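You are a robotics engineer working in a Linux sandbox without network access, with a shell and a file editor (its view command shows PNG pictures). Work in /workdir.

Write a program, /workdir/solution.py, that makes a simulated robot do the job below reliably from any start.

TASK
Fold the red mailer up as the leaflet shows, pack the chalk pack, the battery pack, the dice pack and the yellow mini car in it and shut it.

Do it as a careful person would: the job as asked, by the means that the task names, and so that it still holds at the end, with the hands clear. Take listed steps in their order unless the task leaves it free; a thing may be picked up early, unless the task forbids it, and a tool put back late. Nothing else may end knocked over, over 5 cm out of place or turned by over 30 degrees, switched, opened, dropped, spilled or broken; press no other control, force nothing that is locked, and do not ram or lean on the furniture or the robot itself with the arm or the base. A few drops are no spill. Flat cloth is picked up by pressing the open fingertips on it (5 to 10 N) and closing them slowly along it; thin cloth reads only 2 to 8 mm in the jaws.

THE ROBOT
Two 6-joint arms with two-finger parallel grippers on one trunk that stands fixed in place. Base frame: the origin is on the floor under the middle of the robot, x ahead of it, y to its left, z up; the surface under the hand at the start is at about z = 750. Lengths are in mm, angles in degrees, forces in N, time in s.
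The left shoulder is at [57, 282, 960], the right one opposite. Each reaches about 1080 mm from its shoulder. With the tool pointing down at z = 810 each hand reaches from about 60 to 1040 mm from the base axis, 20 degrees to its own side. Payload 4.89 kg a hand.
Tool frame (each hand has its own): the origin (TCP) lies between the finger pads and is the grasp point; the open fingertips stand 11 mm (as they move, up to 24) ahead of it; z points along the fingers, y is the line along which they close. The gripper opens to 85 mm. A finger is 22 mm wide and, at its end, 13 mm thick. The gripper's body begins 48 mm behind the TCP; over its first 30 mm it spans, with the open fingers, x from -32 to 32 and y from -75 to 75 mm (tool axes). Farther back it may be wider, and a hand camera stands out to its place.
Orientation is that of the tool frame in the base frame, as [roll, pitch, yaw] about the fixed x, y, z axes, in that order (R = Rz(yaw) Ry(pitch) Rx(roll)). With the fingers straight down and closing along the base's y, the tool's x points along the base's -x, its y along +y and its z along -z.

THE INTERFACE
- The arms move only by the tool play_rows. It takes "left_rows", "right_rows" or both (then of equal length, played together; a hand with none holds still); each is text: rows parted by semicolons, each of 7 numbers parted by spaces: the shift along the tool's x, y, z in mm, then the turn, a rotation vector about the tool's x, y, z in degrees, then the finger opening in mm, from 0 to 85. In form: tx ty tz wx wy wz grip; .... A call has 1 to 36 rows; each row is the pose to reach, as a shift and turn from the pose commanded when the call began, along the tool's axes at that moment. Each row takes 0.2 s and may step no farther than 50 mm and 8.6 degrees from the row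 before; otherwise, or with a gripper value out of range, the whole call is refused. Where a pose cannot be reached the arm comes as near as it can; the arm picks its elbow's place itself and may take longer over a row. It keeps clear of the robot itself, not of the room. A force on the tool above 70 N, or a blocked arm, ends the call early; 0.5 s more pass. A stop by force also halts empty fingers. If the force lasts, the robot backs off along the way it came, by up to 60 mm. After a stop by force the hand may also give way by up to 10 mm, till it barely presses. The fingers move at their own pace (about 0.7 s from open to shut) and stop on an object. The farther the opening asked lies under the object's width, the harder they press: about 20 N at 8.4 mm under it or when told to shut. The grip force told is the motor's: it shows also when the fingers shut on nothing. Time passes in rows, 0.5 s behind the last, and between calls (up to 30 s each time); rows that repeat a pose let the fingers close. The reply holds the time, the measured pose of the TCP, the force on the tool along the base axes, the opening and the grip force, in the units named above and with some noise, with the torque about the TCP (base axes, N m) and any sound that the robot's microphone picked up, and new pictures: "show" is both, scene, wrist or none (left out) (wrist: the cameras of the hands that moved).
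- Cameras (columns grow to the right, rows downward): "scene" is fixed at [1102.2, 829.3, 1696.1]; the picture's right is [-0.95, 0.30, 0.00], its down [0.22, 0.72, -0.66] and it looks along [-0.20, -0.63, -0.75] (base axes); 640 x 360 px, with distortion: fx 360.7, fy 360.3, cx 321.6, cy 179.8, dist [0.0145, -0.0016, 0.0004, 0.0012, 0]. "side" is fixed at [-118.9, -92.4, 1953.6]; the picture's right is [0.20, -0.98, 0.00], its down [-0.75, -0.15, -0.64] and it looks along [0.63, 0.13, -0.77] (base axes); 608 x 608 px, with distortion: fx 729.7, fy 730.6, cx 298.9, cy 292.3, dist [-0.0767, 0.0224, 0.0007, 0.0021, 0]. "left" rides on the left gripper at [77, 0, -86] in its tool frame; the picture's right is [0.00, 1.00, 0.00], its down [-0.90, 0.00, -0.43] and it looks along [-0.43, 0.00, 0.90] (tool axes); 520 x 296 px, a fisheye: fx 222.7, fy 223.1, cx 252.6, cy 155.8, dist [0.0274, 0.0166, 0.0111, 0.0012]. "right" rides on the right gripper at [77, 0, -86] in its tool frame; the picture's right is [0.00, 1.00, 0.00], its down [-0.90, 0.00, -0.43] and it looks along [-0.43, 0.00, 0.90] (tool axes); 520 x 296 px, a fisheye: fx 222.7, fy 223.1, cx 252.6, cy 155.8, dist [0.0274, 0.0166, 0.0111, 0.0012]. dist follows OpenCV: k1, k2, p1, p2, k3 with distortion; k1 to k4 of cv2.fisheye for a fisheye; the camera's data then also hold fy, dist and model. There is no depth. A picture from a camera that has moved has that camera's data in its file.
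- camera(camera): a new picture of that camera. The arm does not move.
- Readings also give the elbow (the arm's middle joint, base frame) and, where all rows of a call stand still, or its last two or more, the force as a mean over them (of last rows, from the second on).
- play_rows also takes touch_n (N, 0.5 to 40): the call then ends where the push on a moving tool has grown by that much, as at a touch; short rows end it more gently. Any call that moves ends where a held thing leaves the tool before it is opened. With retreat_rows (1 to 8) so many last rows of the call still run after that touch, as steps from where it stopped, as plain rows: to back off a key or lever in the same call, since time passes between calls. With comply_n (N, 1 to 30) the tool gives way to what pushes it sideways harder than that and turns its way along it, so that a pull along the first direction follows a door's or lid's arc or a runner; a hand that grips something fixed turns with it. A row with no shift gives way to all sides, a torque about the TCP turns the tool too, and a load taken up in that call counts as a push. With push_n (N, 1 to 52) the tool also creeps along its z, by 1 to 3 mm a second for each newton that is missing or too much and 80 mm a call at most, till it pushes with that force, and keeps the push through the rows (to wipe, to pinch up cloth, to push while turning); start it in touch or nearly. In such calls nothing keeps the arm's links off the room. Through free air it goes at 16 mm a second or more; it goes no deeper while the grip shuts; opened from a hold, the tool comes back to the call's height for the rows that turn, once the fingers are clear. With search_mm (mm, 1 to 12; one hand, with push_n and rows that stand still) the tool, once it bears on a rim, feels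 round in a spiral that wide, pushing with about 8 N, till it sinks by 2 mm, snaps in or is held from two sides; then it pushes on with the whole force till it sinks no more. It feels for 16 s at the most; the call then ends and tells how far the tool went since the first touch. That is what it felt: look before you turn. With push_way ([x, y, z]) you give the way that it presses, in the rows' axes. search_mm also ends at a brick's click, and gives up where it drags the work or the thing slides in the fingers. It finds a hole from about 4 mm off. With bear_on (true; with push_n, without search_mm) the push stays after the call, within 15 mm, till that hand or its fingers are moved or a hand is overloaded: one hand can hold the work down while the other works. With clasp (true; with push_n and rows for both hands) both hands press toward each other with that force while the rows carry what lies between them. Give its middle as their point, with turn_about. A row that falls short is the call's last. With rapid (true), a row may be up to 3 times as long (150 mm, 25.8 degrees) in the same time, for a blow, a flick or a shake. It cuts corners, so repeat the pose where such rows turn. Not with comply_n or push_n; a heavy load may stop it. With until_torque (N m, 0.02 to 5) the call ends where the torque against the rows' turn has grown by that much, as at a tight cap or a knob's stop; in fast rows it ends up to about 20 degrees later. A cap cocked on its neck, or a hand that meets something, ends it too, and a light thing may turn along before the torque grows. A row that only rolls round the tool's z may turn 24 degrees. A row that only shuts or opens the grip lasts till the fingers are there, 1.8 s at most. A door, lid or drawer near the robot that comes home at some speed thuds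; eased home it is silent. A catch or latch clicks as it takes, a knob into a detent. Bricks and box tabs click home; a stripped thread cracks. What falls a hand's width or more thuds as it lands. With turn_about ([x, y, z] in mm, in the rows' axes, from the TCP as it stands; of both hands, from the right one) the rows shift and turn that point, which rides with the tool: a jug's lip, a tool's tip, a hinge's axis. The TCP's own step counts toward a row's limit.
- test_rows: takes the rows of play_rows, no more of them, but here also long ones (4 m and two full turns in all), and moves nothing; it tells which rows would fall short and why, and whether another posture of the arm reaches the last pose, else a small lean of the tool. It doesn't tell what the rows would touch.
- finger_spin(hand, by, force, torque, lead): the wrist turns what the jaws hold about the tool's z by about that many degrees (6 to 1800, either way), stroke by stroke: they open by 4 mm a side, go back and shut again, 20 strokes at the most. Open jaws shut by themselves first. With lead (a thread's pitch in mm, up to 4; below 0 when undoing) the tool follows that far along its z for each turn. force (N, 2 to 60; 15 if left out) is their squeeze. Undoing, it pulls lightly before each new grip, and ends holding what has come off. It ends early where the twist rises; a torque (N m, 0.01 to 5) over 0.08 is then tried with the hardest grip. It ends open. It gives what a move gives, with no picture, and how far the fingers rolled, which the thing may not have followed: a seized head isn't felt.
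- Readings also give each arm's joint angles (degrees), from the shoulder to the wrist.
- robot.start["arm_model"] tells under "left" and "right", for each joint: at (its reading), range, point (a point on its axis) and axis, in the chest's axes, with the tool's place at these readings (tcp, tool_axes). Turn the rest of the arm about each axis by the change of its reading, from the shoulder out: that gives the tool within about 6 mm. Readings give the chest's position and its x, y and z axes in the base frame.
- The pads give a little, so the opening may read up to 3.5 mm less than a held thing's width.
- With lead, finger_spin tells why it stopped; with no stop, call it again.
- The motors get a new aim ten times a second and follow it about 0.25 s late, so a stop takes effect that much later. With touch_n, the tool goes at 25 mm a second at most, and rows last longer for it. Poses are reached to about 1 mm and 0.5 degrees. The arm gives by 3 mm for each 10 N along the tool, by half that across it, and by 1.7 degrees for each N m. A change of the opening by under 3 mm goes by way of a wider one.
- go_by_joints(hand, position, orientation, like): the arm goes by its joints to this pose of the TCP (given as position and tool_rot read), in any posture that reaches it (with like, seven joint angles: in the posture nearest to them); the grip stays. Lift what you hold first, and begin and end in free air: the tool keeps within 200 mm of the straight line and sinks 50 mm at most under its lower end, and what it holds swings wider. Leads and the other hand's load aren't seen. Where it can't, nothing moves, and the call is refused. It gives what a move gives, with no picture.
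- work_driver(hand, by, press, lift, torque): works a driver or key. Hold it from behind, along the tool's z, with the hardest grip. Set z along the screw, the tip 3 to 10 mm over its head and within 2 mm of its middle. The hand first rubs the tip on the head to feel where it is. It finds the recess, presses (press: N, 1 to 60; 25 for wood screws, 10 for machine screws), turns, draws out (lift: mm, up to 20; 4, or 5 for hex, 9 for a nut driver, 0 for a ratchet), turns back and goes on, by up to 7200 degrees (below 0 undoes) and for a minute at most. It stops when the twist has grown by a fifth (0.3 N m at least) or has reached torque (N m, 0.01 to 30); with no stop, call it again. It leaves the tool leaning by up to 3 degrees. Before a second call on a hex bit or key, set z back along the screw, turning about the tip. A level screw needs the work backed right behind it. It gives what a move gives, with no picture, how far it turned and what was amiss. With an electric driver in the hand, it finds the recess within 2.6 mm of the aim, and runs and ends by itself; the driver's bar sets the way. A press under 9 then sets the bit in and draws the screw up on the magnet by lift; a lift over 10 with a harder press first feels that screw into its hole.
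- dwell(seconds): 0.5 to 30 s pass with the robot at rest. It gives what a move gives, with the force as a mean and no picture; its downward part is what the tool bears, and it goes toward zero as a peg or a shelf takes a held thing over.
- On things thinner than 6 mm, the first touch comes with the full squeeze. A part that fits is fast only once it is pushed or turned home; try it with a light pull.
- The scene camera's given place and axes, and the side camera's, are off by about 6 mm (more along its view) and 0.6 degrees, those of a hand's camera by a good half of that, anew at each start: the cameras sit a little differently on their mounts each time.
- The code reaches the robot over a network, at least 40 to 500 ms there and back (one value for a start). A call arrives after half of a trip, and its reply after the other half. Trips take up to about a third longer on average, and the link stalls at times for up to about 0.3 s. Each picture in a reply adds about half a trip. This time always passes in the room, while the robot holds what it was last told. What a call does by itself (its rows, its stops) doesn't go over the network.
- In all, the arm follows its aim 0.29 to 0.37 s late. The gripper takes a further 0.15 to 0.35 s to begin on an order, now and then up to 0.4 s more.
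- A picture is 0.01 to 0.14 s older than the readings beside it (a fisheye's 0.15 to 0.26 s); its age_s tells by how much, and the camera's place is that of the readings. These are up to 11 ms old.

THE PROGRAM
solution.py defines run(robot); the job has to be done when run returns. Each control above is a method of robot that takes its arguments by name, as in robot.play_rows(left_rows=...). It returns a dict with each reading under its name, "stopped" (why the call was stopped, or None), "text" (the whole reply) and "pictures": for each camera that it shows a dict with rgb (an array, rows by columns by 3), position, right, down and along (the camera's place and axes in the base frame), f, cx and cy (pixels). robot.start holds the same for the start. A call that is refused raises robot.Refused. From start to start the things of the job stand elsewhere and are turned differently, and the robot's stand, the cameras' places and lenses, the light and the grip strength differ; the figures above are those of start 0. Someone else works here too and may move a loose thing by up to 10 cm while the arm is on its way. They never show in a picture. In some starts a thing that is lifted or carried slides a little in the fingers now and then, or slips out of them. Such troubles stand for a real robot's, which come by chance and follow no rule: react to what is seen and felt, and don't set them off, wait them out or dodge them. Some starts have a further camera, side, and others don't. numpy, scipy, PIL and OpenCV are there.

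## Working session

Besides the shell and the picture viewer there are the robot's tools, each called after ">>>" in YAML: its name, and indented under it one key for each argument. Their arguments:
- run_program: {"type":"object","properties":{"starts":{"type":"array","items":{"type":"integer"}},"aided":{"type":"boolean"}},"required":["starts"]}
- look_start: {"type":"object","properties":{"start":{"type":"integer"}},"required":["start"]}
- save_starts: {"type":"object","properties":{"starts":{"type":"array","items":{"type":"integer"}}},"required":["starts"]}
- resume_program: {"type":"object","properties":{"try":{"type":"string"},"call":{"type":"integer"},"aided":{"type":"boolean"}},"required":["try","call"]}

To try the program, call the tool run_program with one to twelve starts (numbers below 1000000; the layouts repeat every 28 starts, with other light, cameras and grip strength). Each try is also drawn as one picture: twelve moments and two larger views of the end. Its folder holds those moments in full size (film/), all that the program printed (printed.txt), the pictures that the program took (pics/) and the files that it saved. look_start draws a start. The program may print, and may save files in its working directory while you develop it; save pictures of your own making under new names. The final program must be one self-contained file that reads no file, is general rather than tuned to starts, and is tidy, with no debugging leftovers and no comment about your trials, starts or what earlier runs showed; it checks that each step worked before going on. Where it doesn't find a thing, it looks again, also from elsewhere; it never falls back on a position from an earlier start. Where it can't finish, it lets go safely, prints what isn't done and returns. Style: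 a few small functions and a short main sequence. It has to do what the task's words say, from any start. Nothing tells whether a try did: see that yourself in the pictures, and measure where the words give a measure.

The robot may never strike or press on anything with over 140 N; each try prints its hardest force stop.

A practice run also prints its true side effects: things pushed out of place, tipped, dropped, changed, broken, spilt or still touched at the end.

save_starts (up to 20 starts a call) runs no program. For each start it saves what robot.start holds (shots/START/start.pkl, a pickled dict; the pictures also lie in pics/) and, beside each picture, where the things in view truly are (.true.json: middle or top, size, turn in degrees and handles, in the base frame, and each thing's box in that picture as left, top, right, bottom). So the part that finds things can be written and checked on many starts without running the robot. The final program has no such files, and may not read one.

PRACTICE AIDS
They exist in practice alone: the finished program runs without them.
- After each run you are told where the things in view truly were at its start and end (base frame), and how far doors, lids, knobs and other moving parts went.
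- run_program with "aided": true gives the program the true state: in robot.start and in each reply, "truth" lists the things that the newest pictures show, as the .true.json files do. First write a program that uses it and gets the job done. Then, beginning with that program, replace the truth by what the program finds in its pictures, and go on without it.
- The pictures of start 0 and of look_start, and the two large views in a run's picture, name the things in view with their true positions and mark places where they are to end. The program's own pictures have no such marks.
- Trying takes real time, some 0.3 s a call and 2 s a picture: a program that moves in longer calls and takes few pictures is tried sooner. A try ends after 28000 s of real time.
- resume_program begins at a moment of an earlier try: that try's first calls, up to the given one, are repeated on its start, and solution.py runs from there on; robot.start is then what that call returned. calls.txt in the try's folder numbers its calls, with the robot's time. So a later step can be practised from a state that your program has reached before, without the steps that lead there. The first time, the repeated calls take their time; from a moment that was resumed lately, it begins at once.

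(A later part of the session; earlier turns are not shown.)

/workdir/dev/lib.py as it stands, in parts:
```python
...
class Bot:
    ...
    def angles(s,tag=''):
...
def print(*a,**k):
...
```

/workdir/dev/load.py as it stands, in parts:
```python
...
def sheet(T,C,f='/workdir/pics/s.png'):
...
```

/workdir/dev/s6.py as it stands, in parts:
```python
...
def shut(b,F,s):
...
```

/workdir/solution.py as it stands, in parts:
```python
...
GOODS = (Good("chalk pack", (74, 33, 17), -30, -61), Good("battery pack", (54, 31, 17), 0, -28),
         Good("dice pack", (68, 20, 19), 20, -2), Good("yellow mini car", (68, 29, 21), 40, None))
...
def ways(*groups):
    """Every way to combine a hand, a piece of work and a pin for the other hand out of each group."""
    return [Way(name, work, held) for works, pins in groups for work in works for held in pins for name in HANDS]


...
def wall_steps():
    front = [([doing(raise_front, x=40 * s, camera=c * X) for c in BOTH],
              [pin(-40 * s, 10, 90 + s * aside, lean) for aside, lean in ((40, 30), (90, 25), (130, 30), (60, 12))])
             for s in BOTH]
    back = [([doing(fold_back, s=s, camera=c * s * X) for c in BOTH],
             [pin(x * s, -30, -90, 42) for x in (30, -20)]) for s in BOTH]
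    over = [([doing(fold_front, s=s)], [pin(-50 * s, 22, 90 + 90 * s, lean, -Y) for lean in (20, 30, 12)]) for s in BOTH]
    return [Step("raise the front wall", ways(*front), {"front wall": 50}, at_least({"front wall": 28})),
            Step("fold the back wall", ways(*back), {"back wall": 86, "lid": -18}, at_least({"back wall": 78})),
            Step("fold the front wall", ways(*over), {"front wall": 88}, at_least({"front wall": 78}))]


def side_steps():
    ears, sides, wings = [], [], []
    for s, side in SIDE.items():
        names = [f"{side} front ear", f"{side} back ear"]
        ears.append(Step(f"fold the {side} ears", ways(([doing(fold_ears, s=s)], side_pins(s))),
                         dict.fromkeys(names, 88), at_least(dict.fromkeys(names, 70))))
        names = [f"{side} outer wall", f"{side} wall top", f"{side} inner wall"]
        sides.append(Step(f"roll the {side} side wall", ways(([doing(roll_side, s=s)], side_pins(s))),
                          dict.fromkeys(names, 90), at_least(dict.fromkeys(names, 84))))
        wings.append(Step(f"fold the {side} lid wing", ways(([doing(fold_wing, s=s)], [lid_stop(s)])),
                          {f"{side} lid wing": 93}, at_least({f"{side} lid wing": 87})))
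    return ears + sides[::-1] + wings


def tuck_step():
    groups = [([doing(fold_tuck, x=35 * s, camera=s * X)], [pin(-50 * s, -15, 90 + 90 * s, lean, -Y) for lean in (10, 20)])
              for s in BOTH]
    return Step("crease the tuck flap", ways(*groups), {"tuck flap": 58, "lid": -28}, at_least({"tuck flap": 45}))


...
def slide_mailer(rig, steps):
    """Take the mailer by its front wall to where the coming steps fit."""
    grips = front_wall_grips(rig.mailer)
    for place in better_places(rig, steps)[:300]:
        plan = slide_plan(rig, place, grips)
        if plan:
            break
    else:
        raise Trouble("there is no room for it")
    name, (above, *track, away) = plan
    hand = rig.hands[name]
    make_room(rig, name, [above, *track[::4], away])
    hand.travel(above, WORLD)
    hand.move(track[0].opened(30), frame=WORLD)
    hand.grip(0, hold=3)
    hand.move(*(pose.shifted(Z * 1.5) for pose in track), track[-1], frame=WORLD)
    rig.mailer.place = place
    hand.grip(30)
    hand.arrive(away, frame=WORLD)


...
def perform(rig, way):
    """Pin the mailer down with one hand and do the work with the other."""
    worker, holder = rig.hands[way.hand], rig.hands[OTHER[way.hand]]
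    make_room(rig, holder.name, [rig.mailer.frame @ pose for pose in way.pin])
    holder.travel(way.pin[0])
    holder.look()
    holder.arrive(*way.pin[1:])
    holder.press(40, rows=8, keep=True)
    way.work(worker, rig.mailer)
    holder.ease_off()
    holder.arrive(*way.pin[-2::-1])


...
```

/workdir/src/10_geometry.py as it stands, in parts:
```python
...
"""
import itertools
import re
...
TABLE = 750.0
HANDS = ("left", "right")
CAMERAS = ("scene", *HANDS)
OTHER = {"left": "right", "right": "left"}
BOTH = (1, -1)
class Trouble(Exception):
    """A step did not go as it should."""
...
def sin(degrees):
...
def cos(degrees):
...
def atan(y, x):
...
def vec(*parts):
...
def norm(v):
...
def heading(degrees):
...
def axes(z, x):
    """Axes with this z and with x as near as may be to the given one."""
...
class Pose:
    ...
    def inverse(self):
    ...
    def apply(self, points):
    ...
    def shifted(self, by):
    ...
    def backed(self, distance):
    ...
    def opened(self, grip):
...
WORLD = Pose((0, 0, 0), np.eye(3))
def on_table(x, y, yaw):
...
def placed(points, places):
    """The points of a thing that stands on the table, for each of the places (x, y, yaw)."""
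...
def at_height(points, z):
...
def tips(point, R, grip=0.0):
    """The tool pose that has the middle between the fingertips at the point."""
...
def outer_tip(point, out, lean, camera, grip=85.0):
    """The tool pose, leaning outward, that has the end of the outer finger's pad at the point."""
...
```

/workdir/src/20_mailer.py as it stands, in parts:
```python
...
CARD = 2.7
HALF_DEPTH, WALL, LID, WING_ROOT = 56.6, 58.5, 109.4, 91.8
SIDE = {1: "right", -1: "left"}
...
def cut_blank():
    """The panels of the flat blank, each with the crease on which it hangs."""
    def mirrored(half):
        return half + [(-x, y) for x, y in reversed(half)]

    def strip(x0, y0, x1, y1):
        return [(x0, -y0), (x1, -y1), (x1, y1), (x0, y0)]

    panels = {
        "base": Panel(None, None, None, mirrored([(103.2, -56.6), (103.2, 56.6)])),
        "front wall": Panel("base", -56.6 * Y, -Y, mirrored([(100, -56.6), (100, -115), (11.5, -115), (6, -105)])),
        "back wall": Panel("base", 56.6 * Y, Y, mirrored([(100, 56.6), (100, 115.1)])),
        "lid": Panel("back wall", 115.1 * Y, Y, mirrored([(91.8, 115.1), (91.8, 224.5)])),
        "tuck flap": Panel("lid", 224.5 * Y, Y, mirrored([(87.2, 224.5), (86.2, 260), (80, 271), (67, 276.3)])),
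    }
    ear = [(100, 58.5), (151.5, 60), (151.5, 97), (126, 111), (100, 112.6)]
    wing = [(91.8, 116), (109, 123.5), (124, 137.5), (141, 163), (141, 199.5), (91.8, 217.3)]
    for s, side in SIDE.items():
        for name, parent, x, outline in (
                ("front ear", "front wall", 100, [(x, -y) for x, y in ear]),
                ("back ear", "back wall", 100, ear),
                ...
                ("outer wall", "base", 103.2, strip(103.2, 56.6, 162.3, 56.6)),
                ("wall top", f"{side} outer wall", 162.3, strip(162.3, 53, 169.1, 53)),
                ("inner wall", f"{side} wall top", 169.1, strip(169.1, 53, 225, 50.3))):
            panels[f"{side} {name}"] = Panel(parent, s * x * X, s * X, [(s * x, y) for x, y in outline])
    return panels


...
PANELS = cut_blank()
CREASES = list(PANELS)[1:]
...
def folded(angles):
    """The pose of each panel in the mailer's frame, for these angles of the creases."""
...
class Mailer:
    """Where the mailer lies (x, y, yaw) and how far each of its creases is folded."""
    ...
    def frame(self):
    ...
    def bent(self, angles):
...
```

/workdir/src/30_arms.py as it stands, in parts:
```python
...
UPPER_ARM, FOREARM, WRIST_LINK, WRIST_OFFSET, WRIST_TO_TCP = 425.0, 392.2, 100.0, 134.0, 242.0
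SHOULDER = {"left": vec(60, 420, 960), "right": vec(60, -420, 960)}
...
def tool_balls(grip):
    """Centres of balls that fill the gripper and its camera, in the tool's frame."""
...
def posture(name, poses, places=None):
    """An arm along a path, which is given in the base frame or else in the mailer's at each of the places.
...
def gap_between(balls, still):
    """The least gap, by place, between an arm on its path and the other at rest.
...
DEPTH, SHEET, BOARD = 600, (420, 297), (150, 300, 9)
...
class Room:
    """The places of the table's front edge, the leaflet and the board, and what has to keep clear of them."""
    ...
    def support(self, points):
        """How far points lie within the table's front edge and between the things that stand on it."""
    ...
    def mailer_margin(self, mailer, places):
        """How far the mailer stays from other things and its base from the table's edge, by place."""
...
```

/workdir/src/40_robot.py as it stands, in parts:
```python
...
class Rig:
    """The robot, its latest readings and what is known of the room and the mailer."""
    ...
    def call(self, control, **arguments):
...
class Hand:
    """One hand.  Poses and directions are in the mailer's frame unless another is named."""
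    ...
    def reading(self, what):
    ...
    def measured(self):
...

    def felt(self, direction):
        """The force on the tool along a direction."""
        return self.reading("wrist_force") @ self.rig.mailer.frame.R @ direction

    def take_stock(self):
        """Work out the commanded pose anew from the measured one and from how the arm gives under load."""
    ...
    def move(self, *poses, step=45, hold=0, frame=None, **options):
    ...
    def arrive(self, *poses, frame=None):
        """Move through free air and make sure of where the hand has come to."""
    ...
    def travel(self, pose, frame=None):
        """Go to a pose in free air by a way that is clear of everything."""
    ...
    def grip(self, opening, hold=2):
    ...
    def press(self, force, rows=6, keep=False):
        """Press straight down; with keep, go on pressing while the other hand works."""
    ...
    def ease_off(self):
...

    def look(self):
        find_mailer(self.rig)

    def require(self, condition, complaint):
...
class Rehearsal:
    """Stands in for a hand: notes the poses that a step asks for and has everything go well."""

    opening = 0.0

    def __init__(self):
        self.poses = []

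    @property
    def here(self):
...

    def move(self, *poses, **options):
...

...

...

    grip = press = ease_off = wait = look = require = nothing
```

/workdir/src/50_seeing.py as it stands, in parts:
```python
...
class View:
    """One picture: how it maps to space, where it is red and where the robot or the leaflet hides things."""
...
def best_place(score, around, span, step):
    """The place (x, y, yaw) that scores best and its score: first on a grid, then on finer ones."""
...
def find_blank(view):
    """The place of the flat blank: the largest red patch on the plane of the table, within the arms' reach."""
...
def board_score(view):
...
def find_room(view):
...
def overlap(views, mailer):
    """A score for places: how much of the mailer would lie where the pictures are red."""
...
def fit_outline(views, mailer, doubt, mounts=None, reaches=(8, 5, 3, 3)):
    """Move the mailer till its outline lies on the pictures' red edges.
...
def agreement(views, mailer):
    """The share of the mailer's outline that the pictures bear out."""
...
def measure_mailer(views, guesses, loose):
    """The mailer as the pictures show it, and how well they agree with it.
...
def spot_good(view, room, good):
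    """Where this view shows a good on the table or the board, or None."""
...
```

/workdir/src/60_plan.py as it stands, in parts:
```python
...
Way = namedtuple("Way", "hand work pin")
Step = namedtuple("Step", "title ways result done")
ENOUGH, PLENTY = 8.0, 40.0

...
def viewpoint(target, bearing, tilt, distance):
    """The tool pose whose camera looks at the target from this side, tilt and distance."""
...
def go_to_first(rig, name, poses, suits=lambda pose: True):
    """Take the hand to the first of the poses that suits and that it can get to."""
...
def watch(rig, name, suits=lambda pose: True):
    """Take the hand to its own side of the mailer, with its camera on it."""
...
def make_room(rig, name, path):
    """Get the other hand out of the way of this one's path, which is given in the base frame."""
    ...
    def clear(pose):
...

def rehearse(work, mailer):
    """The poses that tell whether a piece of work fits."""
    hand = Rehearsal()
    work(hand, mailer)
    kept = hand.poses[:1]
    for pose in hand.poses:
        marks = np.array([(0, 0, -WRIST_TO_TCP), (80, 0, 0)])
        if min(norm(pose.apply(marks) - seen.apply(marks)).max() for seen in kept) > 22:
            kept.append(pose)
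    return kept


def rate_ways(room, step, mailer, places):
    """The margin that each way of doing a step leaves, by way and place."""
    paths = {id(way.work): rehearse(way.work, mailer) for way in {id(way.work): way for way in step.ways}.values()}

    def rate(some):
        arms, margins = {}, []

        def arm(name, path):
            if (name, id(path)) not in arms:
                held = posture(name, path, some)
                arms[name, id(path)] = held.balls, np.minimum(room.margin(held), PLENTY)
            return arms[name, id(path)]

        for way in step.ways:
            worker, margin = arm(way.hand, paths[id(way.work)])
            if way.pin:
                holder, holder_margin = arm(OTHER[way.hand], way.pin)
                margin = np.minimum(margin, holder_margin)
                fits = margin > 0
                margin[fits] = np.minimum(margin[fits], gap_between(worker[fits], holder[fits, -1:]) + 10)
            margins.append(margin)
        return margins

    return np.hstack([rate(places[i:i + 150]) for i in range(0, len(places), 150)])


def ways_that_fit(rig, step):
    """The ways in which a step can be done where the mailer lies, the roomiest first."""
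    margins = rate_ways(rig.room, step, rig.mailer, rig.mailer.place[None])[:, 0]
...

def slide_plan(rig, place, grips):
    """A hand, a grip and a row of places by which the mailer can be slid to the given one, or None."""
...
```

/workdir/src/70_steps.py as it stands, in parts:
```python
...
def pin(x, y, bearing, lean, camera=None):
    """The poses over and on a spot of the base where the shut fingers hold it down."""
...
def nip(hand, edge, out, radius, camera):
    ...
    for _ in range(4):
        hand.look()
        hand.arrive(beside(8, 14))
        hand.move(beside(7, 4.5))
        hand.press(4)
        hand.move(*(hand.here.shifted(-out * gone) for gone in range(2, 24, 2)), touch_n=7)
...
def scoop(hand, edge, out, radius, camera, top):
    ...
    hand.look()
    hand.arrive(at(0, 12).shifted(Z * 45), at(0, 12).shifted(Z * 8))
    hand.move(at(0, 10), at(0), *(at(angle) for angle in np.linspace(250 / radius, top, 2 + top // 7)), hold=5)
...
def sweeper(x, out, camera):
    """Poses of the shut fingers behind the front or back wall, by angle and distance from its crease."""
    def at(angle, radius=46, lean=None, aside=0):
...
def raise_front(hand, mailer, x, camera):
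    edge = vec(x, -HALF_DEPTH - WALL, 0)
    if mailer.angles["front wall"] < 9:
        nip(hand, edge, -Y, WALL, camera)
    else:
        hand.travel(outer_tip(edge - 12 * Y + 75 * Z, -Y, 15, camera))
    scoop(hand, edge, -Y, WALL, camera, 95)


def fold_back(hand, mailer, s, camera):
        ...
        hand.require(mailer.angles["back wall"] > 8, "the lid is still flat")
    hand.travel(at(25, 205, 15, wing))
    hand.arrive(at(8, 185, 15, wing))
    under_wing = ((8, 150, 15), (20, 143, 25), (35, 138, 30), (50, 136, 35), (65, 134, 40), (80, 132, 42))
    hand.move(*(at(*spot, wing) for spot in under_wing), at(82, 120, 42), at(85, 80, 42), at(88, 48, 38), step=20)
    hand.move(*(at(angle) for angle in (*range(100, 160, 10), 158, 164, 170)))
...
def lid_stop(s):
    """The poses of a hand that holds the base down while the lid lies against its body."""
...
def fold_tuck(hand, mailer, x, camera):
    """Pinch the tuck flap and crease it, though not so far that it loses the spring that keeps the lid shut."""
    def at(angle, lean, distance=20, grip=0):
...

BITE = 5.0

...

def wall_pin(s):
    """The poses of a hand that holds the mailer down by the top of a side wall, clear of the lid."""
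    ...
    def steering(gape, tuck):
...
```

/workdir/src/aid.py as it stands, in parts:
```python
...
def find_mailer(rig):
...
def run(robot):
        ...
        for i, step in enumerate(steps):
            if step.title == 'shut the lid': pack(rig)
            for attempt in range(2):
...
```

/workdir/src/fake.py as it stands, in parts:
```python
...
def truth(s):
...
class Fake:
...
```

```bash
cd /workdir/src; python3 - <<'E'
import re
def sub(p,a,b):
    s=open(p).read(); assert a in s,(p,a); open(p,'w').write(s.replace(a,b,1))
sub('40_robot.py','''    def look(self):
        find_mailer(self.rig)
''','''    def look(self, expected=()):
        """Measure the mailer again, which has to lie about where it lay when the step was planned."""
        before = self.rig.mailer.place
        measure(self.rig, shoot(self.rig), dict(expected))
        self.require(norm((self.rig.mailer.place - before) * (1, 1, 2.5)) < 16, "the mailer has moved")

    def back_out(self):
        """Let go, and draw the fingers out of whatever they were doing."""
        self.take_stock()
        if self.reading("grasp_force") > 3 and self.opening > 1:
            self.grip(min(85, self.opening + 16))
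        low = 210 - (self.aim.p[2] - TABLE)
        if low > 0:
            self.move(self.aim.backed(min(low, 70)), self.aim.backed(min(low, 70)).shifted(Z * low / 2), frame=WORLD, step=15)
''')
sub('40_robot.py','''        self.poses = []

''','''        self.poses, self.footing = [], []

''')
sub('40_robot.py','''    def felt(self, direction):
        return 20.0
''','''    def press(self, force, **options):
        self.footing += list(self.here.apply(tool_balls(self.here.grip)[:2]))

    def felt(self, direction):
        return 20.0
''')
sub('40_robot.py','grip = press = ease_off','grip = ease_off')

p='60_plan.py'; s=open(p).read()
s=s.replace('''Step = namedtuple("Step", "title ways result done")\n''','')
a=s.index('def rehearse'); 
s=s[:a]+'''def rehearse(work, mailer):
    """The poses that tell whether a piece of work fits, and the points that need the table under them."""
    hand = Rehearsal()
    work(hand, mailer)
    kept = hand.poses[:1]
    for pose in hand.poses:
        marks = np.array([(0, 0, -WRIST_TO_TCP), (80, 0, 0)])
        if min(norm(pose.apply(marks) - seen.apply(marks)).max() for seen in kept) > 22:
            kept.append(pose)
    return kept, np.array([0 * Z, *hand.footing])


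def rate_ways(room, step, mailer, places):
    """The margin that each way of doing a step leaves, by way and place."""
    rehearsals = {work: rehearse(work, mailer) for work in {way.work for way in step.ways}}

    def rate(some):
        arms, margins = {}, []

        def arm(name, path):
            if (name, id(path)) not in arms:
                held = posture(name, path, some)
                arms[name, id(path)] = held.balls, np.minimum(room.margin(held), PLENTY)
            return arms[name, id(path)]

        for way in step.ways:
            path, footing = rehearsals[way.work]
            worker, margin = arm(way.hand, path)
            margin = np.minimum(margin, room.support(placed(footing, some)).min(-1))
            if way.pin:
                holder, holder_margin = arm(OTHER[way.hand], way.pin)
                margin = np.minimum(margin, holder_margin)
                fits = margin > 0
                margin[fits] = np.minimum(margin[fits], gap_between(worker[fits], holder[fits, -1:]) + 10)
            margins.append(margin)
        return margins

    return np.hstack([rate(places[i:i + 150]) for i in range(0, len(places), 150)])


def lies_clear(room, step, mailer, places):
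    """How clear of everything the mailer lies before and after a step, by place."""
    return np.minimum(*(room.mailer_margin(shape, places) for shape in (mailer, mailer.bent(step.result))))


def ways_that_fit(rig, step):
    """The ways in which a step can be done where the mailer lies, the roomiest first."""
    here = rig.mailer.place[None]
    if lies_clear(rig.room, step, rig.mailer, here)[0] < 0:
        return []
    margins = rate_ways(rig.room, step, rig.mailer, here)[:, 0]
    return [step.ways[i] for i in np.argsort(-margins, kind="stable") if margins[i] > ENOUGH]


def better_places(rig, steps, turns):
    """Places for the mailer, first those at which the most of the coming steps fit well."""
    x, y, yaw = rig.mailer.place
    places = np.array(list(itertools.product(np.arange(-360, 361, 20), np.arange(-360, 361, 20), turns)), float) + (x, y, yaw)
    score = -norm(places[:, :2] - (x, y)) / 100 - abs(places[:, 2] - yaw) / 30
    live = np.flatnonzero(np.max([norm(places[:, :2] - SHOULDER[name][:2]) for name in HANDS], 0) < 1050)
    fitting, mailer = live[:0], rig.mailer
    for step in steps:
        live = live[lies_clear(rig.room, step, mailer, places[live]) > 15]
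        live = np.random.default_rng(0).permutation(live)[:3000]
        if not len(live):
            break
        margins = rate_ways(rig.room, step, mailer, places[live]).max(0)
        live, margins = live[margins > 2 * ENOUGH], margins[margins > 2 * ENOUGH]
        if not len(live):
            break
        score[live] += 20 + margins / 2
        fitting, mailer = fitting if len(fitting) else live, mailer.bent(step.result)
    return places[fitting[np.argsort(-score[fitting])]]


'''+s[s.index('def slide_plan'):]
open(p,'w').write(s)
E
cat > 65_looking.py <<'E'

# ---------------------------------------------------------------- looking

def shoot(rig, cameras=CAMERAS):
    rig.call("dwell", seconds=.5)
    return [View(rig, camera, rig.call("camera", camera=camera)["pictures"][camera]) for camera in cameras]


def measure(rig, views, expected):
    """Bring the mailer's place and the expected creases up to date.  Tells how well the views bear them out."""
    known = rig.mailer
    seen, share = measure_mailer(views, [known.bent(expected), known][:1 + bool(expected)], list(expected))
    if share > .4:
        shift = seen.place - known.place
        known.place = known.place + shift / (2 if norm(shift * (1, 1, 2.5)) < 4 else 1)
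        known.angles.update({name: seen.angles[name] for name in expected})
    return share


def survey(rig, expected=()):
    """Look at the mailer from both sides, from elsewhere if need be, and at the board."""
    used = []
    for _ in range(4):
        for name in HANDS:
            watch(rig, name, lambda pose: all(norm(pose.p - place) > 100 for place in used))
        views = shoot(rig)
        if measure(rig, views, dict(expected)) > .55:
            scores = [board_score(view) for view in views]
            board, score = best_place(lambda places: sum(score(places) for score in scores), rig.room.board,
                                      (105, 105, 24), (15, 15, 8))
            rig.room.board = board if score > .5 else rig.room.board
            return
        used += [hand.aim.p for hand in rig.hands.values()]
    raise Trouble("the mailer cannot be made out")


def peer(rig, name, target, asides):
    """Take the hand to where its camera looks down on the target from close by."""
    home = atan(*(SHOULDER[name] - target)[1::-1])
    return go_to_first(rig, name, [viewpoint(target, home + aside, tilt, distance)
                                   for aside in asides for tilt in (15, 25) for distance in (330, 280)])


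def overview(rig):
    """Find the room and the blank in the scene camera's picture; if the arms hide them, draw these back."""
    for _ in range(3):
        view, = shoot(rig, ["scene"])
        try:
            rig.room, rig.mailer = find_room(view)
            return view
        except Trouble as trouble:
            complaint = trouble
        for name, hand in rig.hands.items():
            hand.move(hand.aim.shifted((SHOULDER[name] + vec(330, 0, 150) - hand.aim.p) / 2), frame=WORLD)
    raise complaint


def get_bearings(rig):
    """Find everything, and learn from several pictures of the flat blank how the cameras sit on their mounts."""
    for wanted in (.88, .8, .7, .6):
        rig.room = None
        first, views = overview(rig), []
        for name in HANDS:
            watch(rig, name)
        for name in HANDS:
            for aside in (-80, 80):
                peer(rig, name, rig.mailer.frame.apply(vec(0, 60, 0)), (aside, .7 * aside, .4 * aside))
                views += shoot(rig, [name])
            watch(rig, name)
        views += shoot(rig, HANDS)
        rig.mailer.place = best_place(overlap(views, rig.mailer), rig.mailer.place, (60, 60, 8), (10, 10, 4))[0]
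        views += shoot(rig, ["scene"])
        fit_outline(views, rig.mailer, dict.fromkeys(CREASES, .01), rig.mounts, (14, 10, 8, 5, 3, 3))
        if agreement(views, rig.mailer) > wanted:
            rig.room = find_room(first)[0]
            return survey(rig)
        for mount in rig.mounts.values():
            mount[:] = 0
    raise Trouble("the pictures of the blank do not agree")


def search(rig, name, good):
    """Where a good is.  The hand looks from where it stands, then over the board, the mailer and round about."""
    board, box = on_table(*rig.room.board).p, rig.mailer.frame.p
    around = [middle + 170 * heading(bearing) for middle in (board, box) for bearing in (0, 90, 180, 270)]
    for target in [None, board, box, (board + box) / 2, *around]:
        if target is None or peer(rig, name, target, (0, 40, -40, 80, -80)):
            view, = shoot(rig, [name])
            spot = spot_good(view, rig.room, good)
            if spot and norm(spot.middle - view.pose.p) < 560:
                return spot
    raise Trouble(f"the {good.name} is not to be found")
E
python3 - <<'E'
def sub(p,a,b):
    s=open(p).read(); assert a in s,(p,a); open(p,'w').write(s.replace(a,b,1))
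p='70_steps.py'
sub(p,'''    hand.look()
    hand.arrive(at(0, 12).shifted(Z * 45)''','''    hand.arrive(at(0, 12).shifted(Z * 45)''')
sub(p,'''        hand.travel(outer_tip(edge - 12 * Y + 75 * Z, -Y, 15, camera))
''','''        hand.travel(outer_tip(edge - 12 * Y + 75 * Z, -Y, 15, camera))
        hand.look()
''')
sub(p,'''        hand.look()
        hand.require(mailer.angles["back wall"] > 8, "the lid is still flat")
    hand.travel(at(25, 205, 15, wing))
''','''    hand.travel(at(25, 205, 15, wing))
    hand.look({"back wall": 18, "lid": 10})
    hand.require(mailer.angles["back wall"] > 8, "the lid is still flat")
''')
sub(p,'''        hand.look()
        hand.require(mailer.angles[outer] > 32''','''        hand.look({outer: 46, f"{SIDE[s]} inner wall": 9})
        hand.require(mailer.angles[outer] > 32''')
sub(p,'''    hand.look()
    angle, lean = mailer''','''    hand.look({name: mailer.angles[name] for name in ("lid", "tuck flap")})
    angle, lean = mailer''')
s=open(p).read()
a=s.index('BITE = 5.0'); b=s.index('def wall_pin')
s=s[:a]+'''BITE = 4.0


def grasp(rig, name, spot):
    """The better of the two grasps across a good, with the fingertips on the table's level."""
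    def merit(pose):
        arm = posture(name, [pose.shifted(Z * 40), pose.shifted(Z * 120)])
        return min(rig.room.margin(arm)[0], 15) + np.trace(pose.R.T @ rig.hands[name].aim.R)

    return max((tips(spot.middle, axes(-Z, s * heading(spot.yaw)), min(spot.width + 20, 60)) for s in BOTH), key=merit)


def pick_up(rig, name, good):
    """Hover over a good till it is seen right below, feel for what it lies on and take it.  Gives the grasp."""
    hand, spot = rig.hands[name], search(rig, name, good)
    for _ in range(5):
        above = grasp(rig, name, spot).shifted(Z * 100)
        make_room(rig, name, [above, above.shifted(-Z * 100)])
        hand.travel(above, WORLD)
        aimed, spot = spot, search(rig, name, good)
        if norm(spot.middle - aimed.middle) < 12 and norm(hand.aim.p - above.p) < 8:
            break
    else:
        raise Trouble(f"the {good.name} does not stay put")
    low = grasp(rig, name, spot._replace(width=min(spot.width, good.size[1] + 2)))
    hand.arrive(low.shifted(Z * 42), frame=WORLD)
    hand.move(low.shifted(-Z * 3), touch_n=3, step=4, frame=WORLD)
    floor = hand.measured().p[2] - low.p[2]
    hand.require(floor < BOARD[2] + 5, f"something is in the way of the {good.name}")
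    held = tips(spot.middle + Z * (floor + BITE), low.R, good.size[1])
    hand.move(held.opened(low.grip), held.opened(0), hold=5, frame=WORLD)
    hand.require(hand.opening > 12, f"the fingers missed the {good.name}")
    hand.arrive(held.shifted(Z * 95).opened(0), frame=WORLD)
    return held


def put_back(hand, held):
    if hand.opening > 12:
        hand.move(hand.aim.shifted(Z * 60), frame=WORLD)
        hand.travel(held.shifted(Z * 60).opened(0), WORLD)
        hand.move(held.shifted(-Z * 3).opened(0), touch_n=3, step=4, frame=WORLD)
        hand.grip(hand.opening + 14, hold=3)


def put_in(hand, mailer, good):
    """Set a good down in the mailer, then shove it to the left to make room for the next."""
    width = good.size[1]

    def at(x, height, grip=0, span=width):
        return tips(vec(x, 3, CARD + BITE + height), axes(-Z, -Y), span).opened(grip)

    hand.travel(at(good.set_down, 105))
    hand.look()
    hand.require(hand.opening > 12, f"the {good.name} has slipped out")
    hand.arrive(at(good.set_down, 80))
    hand.move(at(good.set_down, -2), touch_n=3, step=5)
    hand.require(hand.here.p[2] < at(0, 30).p[2], f"the {good.name} does not go in")
    hand.grip(max(width, hand.opening) + 6, hold=3)
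    hand.move(hand.here.shifted(Z * 34), step=10)
    if good.shove_to is not None:
        start, end = good.set_down + width / 2 + 20, good.shove_to + width / 2 + 13
        hand.grip(0, hold=3)
        hand.move(at(start, 34, span=0), at(start, 1, span=0), at(end, 1, span=0), at(end + 6, 1, span=0), step=8)
    hand.arrive(hand.here.shifted(Z * 110))


'''+s[b:]
s=s.replace('''        hand.look()
        gape = 90 + mailer.lid_lean
''','''        hand.look({"lid": mailer.angles["lid"]})
        gape = 90 + mailer.lid_lean
''')
a=s.index('    hand.look()\n    hand.move(*(steering(35')
s=s[:a]+s[a:].replace('    hand.look()\n','    hand.snap()\n')
open(p,'w').write(s)
E
cat > 80_job.py <<'E'

# ---------------------------------------------------------------- the steps

class Step:
    """A step of the job: the ways to do it, the angles that it should leave and the least that will do."""

    def __init__(self, title, ways, result=(), least=()):
        self.title, self.ways, self.result, self.least = title, ways, dict(result), dict(least)

    def done(self, rig):
        return all(rig.mailer.angles[name] >= angle for name, angle in self.least.items())

    def attempt(self, rig, way):
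        """Pin the mailer down with one hand and do the work with the other."""
        worker, holder = rig.hands[way.hand], rig.hands[OTHER[way.hand]]
        make_room(rig, holder.name, [rig.mailer.frame @ pose for pose in way.pin])
        holder.travel(way.pin[0])
        holder.look()
        try:
            holder.arrive(*way.pin[1:])
            holder.press(40, rows=8, keep=True)
            way.work(worker, rig.mailer)
        except Trouble:
            worker.back_out()
            raise
        finally:
            holder.ease_off()
            holder.arrive(*way.pin[-2::-1])


class Rolling(Step):
    """A step that is done once both tabs of a side wall have clicked home, which also fixes its angles."""

    def done(self, rig):
        locked = rig.heard.count("click") >= 2 and super().done(rig)
        if locked:
            rig.mailer.angles.update(self.result)
        return locked


class Packing(Step):
    """A step that puts one good in the mailer."""

    def __init__(self, good, names):
        work = doing(put_in, good=good)
        super().__init__(f"pack the {good.name}", [Way(name, work, None) for name in names])
        self.good, self.seeker = good, names[0]

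    def done(self, rig):
        x, y, _ = rig.mailer.frame.inverse().apply(search(rig, self.seeker, self.good).middle)
        return abs(x) < WING_ROOT and abs(y) < HALF_DEPTH - 8

    def attempt(self, rig, way):
        hand, held = rig.hands[way.hand], None
        make_room(rig, way.hand, [rig.mailer.frame @ pose for pose in rehearse(way.work, rig.mailer)[0]])
        try:
            held = pick_up(rig, way.hand, self.good)
            way.work(hand, rig.mailer)
        except Trouble:
            if held:
                put_back(hand, held)
            hand.back_out()
            raise


def doing(work, **settings):
    return lambda hand, mailer: work(hand, mailer, **settings)


def ways(*groups):
    """Every way to combine a hand, a piece of work and a pin for the other hand out of each group."""
    return [Way(name, work, held) for works, pins in groups for work in works for held in pins for name in HANDS]


def side_pins(s):
    bearing = 90 + 90 * s
    return [pin(-55 * s, -13, bearing, 10), pin(-55 * s, -13, bearing, 3), pin(-55 * s, -13, bearing + 40 * s, 14, -s * X)]


def wall_steps():
    def ears(end, angle):
        return {f"{side} {end} ear": angle for side in SIDE.values()}

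    front = [([doing(raise_front, x=40 * s, camera=c * X) for c in BOTH],
              [pin(-40 * s, 10, 90 + s * aside, lean) for aside, lean in ((40, 30), (90, 25), (130, 30), (60, 12))])
             for s in BOTH]
    back = [([doing(fold_back, s=s, camera=c * s * X) for c in BOTH],
             [pin(x * s, -30, -90, 42) for x in (30, -20)]) for s in BOTH]
    over = [([doing(fold_front, s=s)], [pin(-50 * s, 22, 90 + 90 * s, lean, -Y) for lean in (20, 30, 12)]) for s in BOTH]
    return [Step("raise the front wall", ways(*front), {"front wall": 47}, {"front wall": 28}),
            Step("fold the back wall", ways(*back), {"back wall": 88, "lid": -18, **ears("back", -41)}, {"back wall": 78}),
            Step("fold the front wall", ways(*over), {"front wall": 90, **ears("front", -33)}, {"front wall": 78})]


def side_steps():
    ears, sides, wings = [], [], []
    for s, side in SIDE.items():
        pair, wing = (f"{side} front ear", f"{side} back ear"), f"{side} lid wing"
        ears.append(Step(f"fold the {side} ears", ways(([doing(fold_ears, s=s)], side_pins(s))),
                         dict.fromkeys((*pair, "front wall", "back wall"), 88), dict.fromkeys(pair, 65)))
        sides.append(Rolling(f"roll the {side} side wall", ways(([doing(roll_side, s=s)], side_pins(s))),
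                             {f"{side} outer wall": 90, f"{side} wall top": 92, f"{side} inner wall": 88},
                             {f"{side} outer wall": 75}))
        wings.append(Step(f"fold the {side} lid wing", ways(([doing(fold_wing, s=s)], [lid_stop(s)])),
                          {wing: 94, "lid": -18}, {wing: 75}))
    return ears + sides[::-1] + wings


def tuck_step():
    groups = [([doing(fold_tuck, x=35 * s, camera=s * X)], [pin(-50 * s, -15, 90 + 90 * s, lean, -Y) for lean in (10, 20)])
              for s in BOTH]
    return Step("crease the tuck flap", ways(*groups), {"tuck flap": 58, "lid": -28}, {"tuck flap": 42})


def packing_steps(room):
    """A step for each good, to be done by a hand that reaches the whole board."""
    board = on_table(*room.board)

    def reach(name):
        return max(posture(name, [board @ tips(vec(0, y, 10), axes(-Z, s * X)) for y in (-130, 0, 130)]).slack.min() for s in BOTH)

    names = sorted(HANDS, key=reach, reverse=True)
    return [Packing(good, names[:1 + (reach(names[1]) > PLENTY)]) for good in GOODS]


def shut_step():
    groups = [([doing(shut_lid, x=x * s, camera=-s * X) for x in (40, 0)], [wall_pin(s)]) for s in BOTH]
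    return Step("shut the lid", ways(*groups), {"lid": 90, "tuck flap": 90}, {"lid": 84})


# ---------------------------------------------------------------- moving the mailer

def front_wall_grips(mailer):
    along = -Y * cos(mailer.angles["front wall"]) + Z * sin(mailer.angles["front wall"])
    grips = [tips(vec(x, -HALF_DEPTH, CARD / 2) + along * 30, axes(-along, c * X)) for x in (-35, 35) for c in BOTH]
    return [(grip.backed(85).opened(30), grip) for grip in grips]


def flat_grips():
    grips = [tips(vec(0, 10, CARD + 4), axes(-Z, heading(bearing)), 85) for bearing in (0, 90, 180, 270)]
    return [(grip.shifted(Z * 100), grip) for grip in grips]


def move_mailer(rig, steps):
    """Slide the mailer to where the coming steps fit: by its front wall or, while that is flat, by pressing on it."""
    flat = rig.mailer.angles["front wall"] < 28
    grips = flat_grips() if flat else front_wall_grips(rig.mailer)
    for place in better_places(rig, steps, [0] if flat else np.arange(-180, 180, 10))[:300]:
        plan = slide_plan(rig, place, grips)
        if plan:
            break
    else:
        raise Trouble("there is no room for it")
    name, (above, *track, away) = plan
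    hand = rig.hands[name]
    make_room(rig, name, [above, *track[::4], away])
    hand.travel(above, WORLD)
    hand.look()
    try:
        if flat:
            hand.arrive(track[0], frame=WORLD)
            hand.press(16)
            sunk = Z * (hand.aim.p - track[0].p)
            hand.move(*(pose.shifted(sunk) for pose in track), frame=WORLD)
        else:
            hand.move(track[0].opened(30), frame=WORLD)
            hand.grip(0, hold=3)
            hand.move(*(pose.shifted(Z * 1.5) for pose in track), track[-1], frame=WORLD)
            hand.grip(30)
        rig.mailer.place = place
        hand.arrive(away, frame=WORLD)
    except Trouble:
        hand.back_out()
        raise


# ---------------------------------------------------------------- the job

def carry_out(rig, steps):
    """Work at the first of the steps, in one way after another, till it is seen to be done."""
    step, tried, rig.heard = steps[0], [], ""
    for _ in range(8):
        if step.done(rig):
            return
        fitting = sorted(ways_that_fit(rig, step), key=tried.count)
        try:
            if fitting:
                tried.append(fitting[0])
                step.attempt(rig, fitting[0])
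            else:
                move_mailer(rig, steps)
        except Trouble as trouble:
            print(f"{step.title}: {trouble}")
        survey(rig, step.result if tried else ())
    if not step.done(rig):
        raise Trouble("it has failed too often")


def run(robot):
    rig, steps = Rig(robot), [*wall_steps(), *side_steps(), tuck_step()]
    try:
        get_bearings(rig)
        steps += [*packing_steps(rig.room), shut_step()]
        while steps:
            carry_out(rig, steps)
            steps.pop(0)
        print("The mailer is folded, packed and shut.")
    except (Trouble, robot.Refused) as trouble:
        print(f"Giving up, as {trouble}.  Not done: {'; '.join(step.title for step in steps)}.")
        for hand in rig.hands.values():
            with contextlib.suppress(Trouble, robot.Refused):
                hand.back_out()
E
sed -i 's/^import itertools/import contextlib\nimport itertools/' 10_geometry.py; grep -n "hand.look\|snap" 70_steps.py
```

```text
22:        hand.look()
70:        hand.look()
81:    hand.look({"back wall": 18, "lid": 10})
94:    hand.look()
114:        hand.look()
133:        hand.look({outer: 46, f"{SIDE[s]} inner wall": 9})
138:        hand.look()
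143:        hand.look()
174:    hand.look()
191:    hand.look({name: mailer.angles[name] for name in ("lid", "tuck flap")})
257:    hand.look()
296:        hand.look({"lid": mailer.angles["lid"]})
303:        hand.look()
305:    hand.snap()
307:    hand.snap()
309:    hand.snap()
312:    hand.snap()
315:    hand.snap()
```

```bash
cd /workdir/src; sed -i 's/{"lid": 90, "tuck flap": 90}, {"lid": 84})/{"lid": 90, "tuck flap": 90}, {"lid": 84, "tuck flap": 76})/' 80_job.py
cd ../dev; cat > t_plan.py <<'E'
from load import *
import resource
R=pickle.load(open('rooms.pkl','rb'))
def true_room(s):
    t=truth(s); m=t['red mailer']; b=t['goods board']
    if ('off',s) not in R:
        View.sights.clear(); f=Fake(s); v=View(Rig(f),'scene',f.start['pictures']['scene']); R['off',s]=find_blank(v)[:2]-m['centre'][:2]
    off=np.r_[R['off',s],0]; ta,le,_=R[s]
    return Room(ta-off,le-off,vec(*b['centre'][:2],b['yaw'])),Mailer([*m['centre'][:2],m['yaw']])
Hand.felt=lambda s,d:20.
Hand.snap=Rehearsal.snap=lambda s:None
def _look(s,expected=()): s.rig.mailer.angles.update(expected)
Hand.look=_look
STATE={}
def survey(rig,expected=()):
    for n in HANDS:
        if not watch(rig,n): STATE['out'].append('nowatch'+n[0])
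def search(rig,name,good):
    if STATE.get(good.name): return Spot(rig.mailer.frame.p,0,30)
    t=truth(STATE['s'])[good.name]; return Spot(vec(*t['centre'][:2],TABLE),t['yaw'],good.size[1])
_req=Hand.require
Hand.require=lambda s,c,t: None if any(w in t for w in('missed','slipped','in the way','does not go')) else _req(s,c,t)
def sim(s):
    STATE.clear(); STATE['s']=s; out=STATE['out']=[]; rig=Rig(Fake(s)); rig.room,rig.mailer=true_room(s); survey(rig); t0=time.time()
    out.append('%s edge %.0f'%(rig.mailer.place.round(),on_table(*rig.room.table).inverse().apply(rig.mailer.frame.p)[1]))
    steps=[*wall_steps(),*side_steps(),tuck_step(),*packing_steps(rig.room),shut_step()]
    for i,step in enumerate(steps):
        tried=[]
        for k in range(4):
            fit=sorted(ways_that_fit(rig,step),key=tried.count)
            try:
                if fit:
                    tried.append(fit[0]); mg=rate_ways(rig.room,step,rig.mailer,rig.mailer.place[None]).max()
                    step.attempt(rig,fit[0]); rig.mailer.angles.update(step.result); out.append('%d%s%.0f'%(i,fit[0].hand[0],mg))
                    if isinstance(step,Packing): STATE[step.good.name]=1
                    survey(rig); break
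                else:
                    move_mailer(rig,steps[i:]); out.append('->%s'%rig.mailer.place.round())
            except Trouble as e:
                out.append('!%d %s'%(i,e))
                if 'no room' in str(e): k=9; break
            survey(rig)
        else: k=9
        if k==9: out.append('FAIL'); break
    print(s,' '.join(out),'cpu %.0f sim %.0f mem %.0f'%(time.time()-t0,rig.readings['time_s'],resource.getrusage(0).ru_maxrss/1e3),flush=True)
if __name__=='__main__':
    for s in [int(a) for a in sys.argv[1:]]: sim(s)
E
export OMP_NUM_THREADS=1 OPENBLAS_NUM_THREADS=1; (timeout 560 python3 t_plan.py $(seq 0 2 27) > /tmp/a.txt 2>&1 &  timeout 560 python3 t_plan.py $(seq 1 2 27) > /tmp/b.txt 2>&1; wait); cat /tmp/a.txt /tmp/b.txt | sort -n | sed 's/  */ /g; s/\. / /g; s/\.\]/]/g'
```

```text
0 [ 789 228 -135] edge 91 ->[ 829 148 -135] 0l40 ->[ 769 188 -145] 1r24 2l40 ->[829 128 -95] 3r24 4l40 5l36 6r33 ->[689 108 55] 7l22 8r40 9r31 !10 the chalk pack is not to be found 10r35 11l40 12l40 !13 the yellow mini car is not to be found 13r40 14r40 cpu 37 sim 964 mem 138
1 [ 664 185 -135] edge 97 ->[ 684 105 -135] 0l40 1r17 2r40 ->[ 724 205 -115] 3r40 4l32 5l40 6r40 7r40 ->[604 65 -75] 8l40 9l40 10r40 11r40 12r40 13r40 14r40 cpu 25 sim 764 mem 138
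2 [325 569 -87] edge 139 !0 there is no room for it FAIL cpu 0 sim 9 mem 140
3 [756 66 -38] edge 240 0r23 !1 there is no room for it FAIL cpu 30 sim 53 mem 140
4 [ 695 305 -160] edge 122 0l23 1r26 ->[ 795 325 -130] 2l40 3r40 ->[ 755 225 -100] 4l40 5l40 6r40 ->[715 105 60] 7l38 8r39 9r16 !10 the chalk pack is not to be found 10l34 11r40 12l40 13l40 14l34 cpu 30 sim 895 mem 144
5 [ 695 159 -129] edge 133 0r10 1r15 2l40 ->[ 735 219 -109] 3r32 4l40 5l17 6r40 7r34 ->[655 99 -69] 8l40 9l40 10r40 11r40 12r40 13r40 14l40 cpu 19 sim 743 mem 143
6 [ 764 57 -167] edge 147 0l40 ->[ 784 117 -147] 1r40 2l40 3r40 ->[ 604 -3 -137] 4l30 5l40 6r40 7r40 ->[664 -23 -57] 8l40 9l32 10r40 11r40 12r40 13r40 14r40 cpu 35 sim 772 mem 144
7 [ 758 291 -118] edge 139 ->[ 778 251 -118] 0l40 ->[ 698 251 -138] 1r22 2l31 ->[ 558 131 -158] 3r37 4l23 5l24 6r10 7r33 ->[ 638 171 -308] 8r40 9l31 10r40 11r40 12r40 !13 the yellow mini car is not to be found 13r40 14r40 cpu 35 sim 880 mem 143
8 [ 667 158 -141] edge 118 ->[ 707 158 -141] 0l22 1r40 2l40 3r40 ->[ 667 138 -301] 4r17 5r26 6l40 7l20 8r40 9l40 10r40 !11 the battery pack is not to be found !11 the battery pack is not to be found !11 the battery pack is not to be found !11 the battery pack is not to be found FAIL cpu 26 sim 801 mem 144
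9 [ 736 168 -152] edge 149 0l38 1r40 2l13 3r13 ->[ 636 168 -132] 4l40 5l40 6r40 7r40 ->[636 88 -72] 8l40 9l40 10l40 11l40 !12 the dice pack is not to be found !12 the dice pack is not to be found !12 the dice pack is not to be found !12 the dice pack is not to be found FAIL cpu 34 sim 804 mem 145
10 [ 785 123 -152] edge 120 0l9 1r23 2l40 3r40 ->[845 83 -92] 4l40 5l26 6r37 ->[645 -37 48] 7l40 8r37 9r40 10r40 11r40 12r40 13r40 14r37 cpu 22 sim 813 mem 148
11 [354 506 -97] edge 160 !0 there is no room for it FAIL cpu 0 sim 9 mem 148
12 [431 515 48] edge 233 !0 there is no room for it FAIL cpu 0 sim 7 mem 153
13 [ 818 261 -141] edge 146 0l23 ->[698 161 -61] 1l17 2l23 ->[ 818 301 -131] 3r32 ->[798 161 -91] 4l40 5l37 6r33 ->[ 718 121 -261] 7l37 8r40 9l36 10r40 11r40 12r40 !13 the yellow mini car is not to be found 13r40 ->[ 758 221 -271] 14l37 cpu 50 sim 924 mem 151
14 [340 437 -83] edge 140 !0 there is no room for it FAIL cpu 1 sim 9 mem 153
15 [ 757 290 -166] edge 128 0l35 ->[ 677 270 -136] 1r24 2l22 3r18 ->[ 597 190 -136] 4l40 5l40 6r40 7r40 ->[597 130 -76] 8l40 9l34 10r40 11r40 !12 the dice pack is not to be found !12 the dice pack is not to be found !12 the dice pack is not to be found !12 the dice pack is not to be found FAIL cpu 36 sim 833 mem 151
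16 [ 670 102 -140] edge 102 !0 there is no room for it FAIL cpu 1 sim 7 mem 153
17 [ 673 151 -114] edge 167 0r40 ->[ 633 231 -134] 1r40 2l39 3r23 4l37 5l40 6r40 7r40 ->[ 593 131 -104] 8l40 9l40 10r40 11r40 12r40 13r40 14r40 cpu 28 sim 759 mem 151
18 [ 703 134 -102] edge 204 !0 there is no room for it FAIL cpu 0 sim 7 mem 153
19 [ 685 70 -166] edge 183 0l40 1r10 ->[ 665 150 -126] 2r40 3r40 4l40 5l40 6r40 7r40 ->[ 565 30 -106] 8l40 9r40 10r40 11r40 !12 the dice pack is not to be found !12 the dice pack is not to be found !12 the dice pack is not to be found !12 the dice pack is not to be found FAIL cpu 38 sim 805 mem 156
20 [ 729 109 -137] edge 89 ->[ 749 9 -137] 0l40 1r35 2l40 ->[ 769 89 -107] 3r32 4l37 5l20 6r31 7r35 ->[669 -11 -57] 8l40 9l40 10r40 11r40 12r40 13r40 14l40 cpu 23 sim 770 mem 153
21 [ 688 191 -161] edge 198 0l40 1r12 ->[ 668 311 -121] 2l40 3r32 4l40 5l40 6r26 7r40 ->[ 688 271 -291] 8r40 9l40 !10 the chalk pack is not to be found !10 the chalk pack is not to be found !10 the chalk pack is not to be found !10 the chalk pack is not to be found FAIL cpu 25 sim 675 mem 156
22 [ 708 74 -133] edge 205 0r40 ->[ 628 174 -133] 1r40 2l40 3r32 4l40 5l40 6r40 7r40 ->[ 548 14 -113] 8l40 9r40 10r40 11r40 12r40 13r40 14r40 cpu 28 sim 759 mem 155
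23 [ 760 352 -149] edge 135 0l18 ->[660 252 -69] 1l23 2l28 ->[ 700 32 -119] 3r26 4l35 5l37 6r35 ->[ 740 52 -269] 7l40 8r40 ->[ 720 292 -289] 9l40 10l40 11l40 12l40 13l40 14l35 cpu 57 sim 894 mem 156
24 [ 736 209 -154] edge 123 0l15 1r40 ->[ 736 229 -114] 2r40 3r30 4l22 5l21 6r26 7r40 ->[656 49 -54] 8l40 9l40 10l40 11l39 !12 the dice pack is not to be found !12 the dice pack is not to be found !12 the dice pack is not to be found !12 the dice pack is not to be found FAIL cpu 33 sim 812 mem 160
25 [ 799 218 -150] edge 116 ->[ 819 178 -150] 0l40 1r9 2l33 3r28 ->[ 679 118 -120] 4l40 5l40 6r40 7r40 ->[ 579 -2 -110] 8l33 9r40 10r40 11r40 12r40 13r40 14l40 cpu 32 sim 779 mem 160
26 [ 743 236 -121] edge 120 ->[ 763 196 -121] 0r40 ->[ 703 236 -141] 1r39 2l25 3r34 ->[ 643 176 -131] 4l40 5l40 6r40 7r40 ->[ 563 56 -111] 8l38 9r40 10r40 !11 the battery pack is not to be found !11 no clear way for the left hand !11 the battery pack is not to be found !11 no clear way for the left hand FAIL cpu 41 sim 742 mem 160
27 [ 769 239 -146] edge 175 0l40 1r11 2l16 ->[ 769 279 -106] 3r30 4l21 5l28 ->[629 159 64] 6l37 7l19 8r35 9l31 10r40 11r40 !12 the dice pack is not to be found 12l40 13r40 14r40 cpu 27 sim 877 mem 160
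```

```bash
cd /workdir/dev; python3 - <<'E'
s=open('t_plan.py').read()
s=s.replace("_req=Hand.require","import load; load.search=search\n_req=Hand.require")
open('t_plan.py','w').write(s)
E
cat > t_top.py <<'E'
from t_plan import *
def top(room,ms,k=.3,label='',pts=None):
    im=np.full((int(1900*k),int(1700*k),3),255,np.uint8)
    f=lambda p:np.stack([(1150-p[...,1])*k,(1500-p[...,0])*k],-1).astype(np.int32)
    def poly(F,P,c,t=1): cv2.polylines(im,[f(F.apply(at_height(np.array(P,float),0)))],True,c,t)
    poly(on_table(*room.table),[(-900,0),(900,0),(900,600),(-900,600)],(0,0,0))
    poly(on_table(*room.leaflet),[(-210,0),(210,0),(210,260),(-210,260)],(0,150,0))
    poly(on_table(*room.board),[(-75,-150),(75,-150),(75,150),(-75,150)],(150,100,0),2)
    poly(on_table(0,0,0),[(-190,-580),(190,-580),(190,580),(-190,580)],(120,120,120))
    for n in HANDS: cv2.circle(im,tuple(int(v) for v in f(SHOULDER[n])),int(70*k),(0,0,255),1)
    for m,c in zip(ms,((255,0,0),(255,0,255),(255,150,0))):
        for n,P in folded(m.angles).items(): poly(m.frame@P,PANELS[n].outline,c)
    if pts is not None:
        for p in pts: q=f(p); cv2.line(im,tuple(int(v) for v in q),tuple(int(v) for v in f(p[:2]+25*heading(p[2]+90)[:2])),(0,160,200),1); im[q[1],q[0]]=0
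    cv2.putText(im,label,(5,20),0,.6,(0,0,0),2); return im[:int(1600*k)]
if __name__=='__main__':
    T=[]
    for s in map(int,sys.argv[1:]): r,m=true_room(s); T.append(top(r,[m],label=str(s)))
    sheet(T,4)
E
python3 t_top.py 2 11 12 14 3 16 18 19
```

```text
(no output)
```

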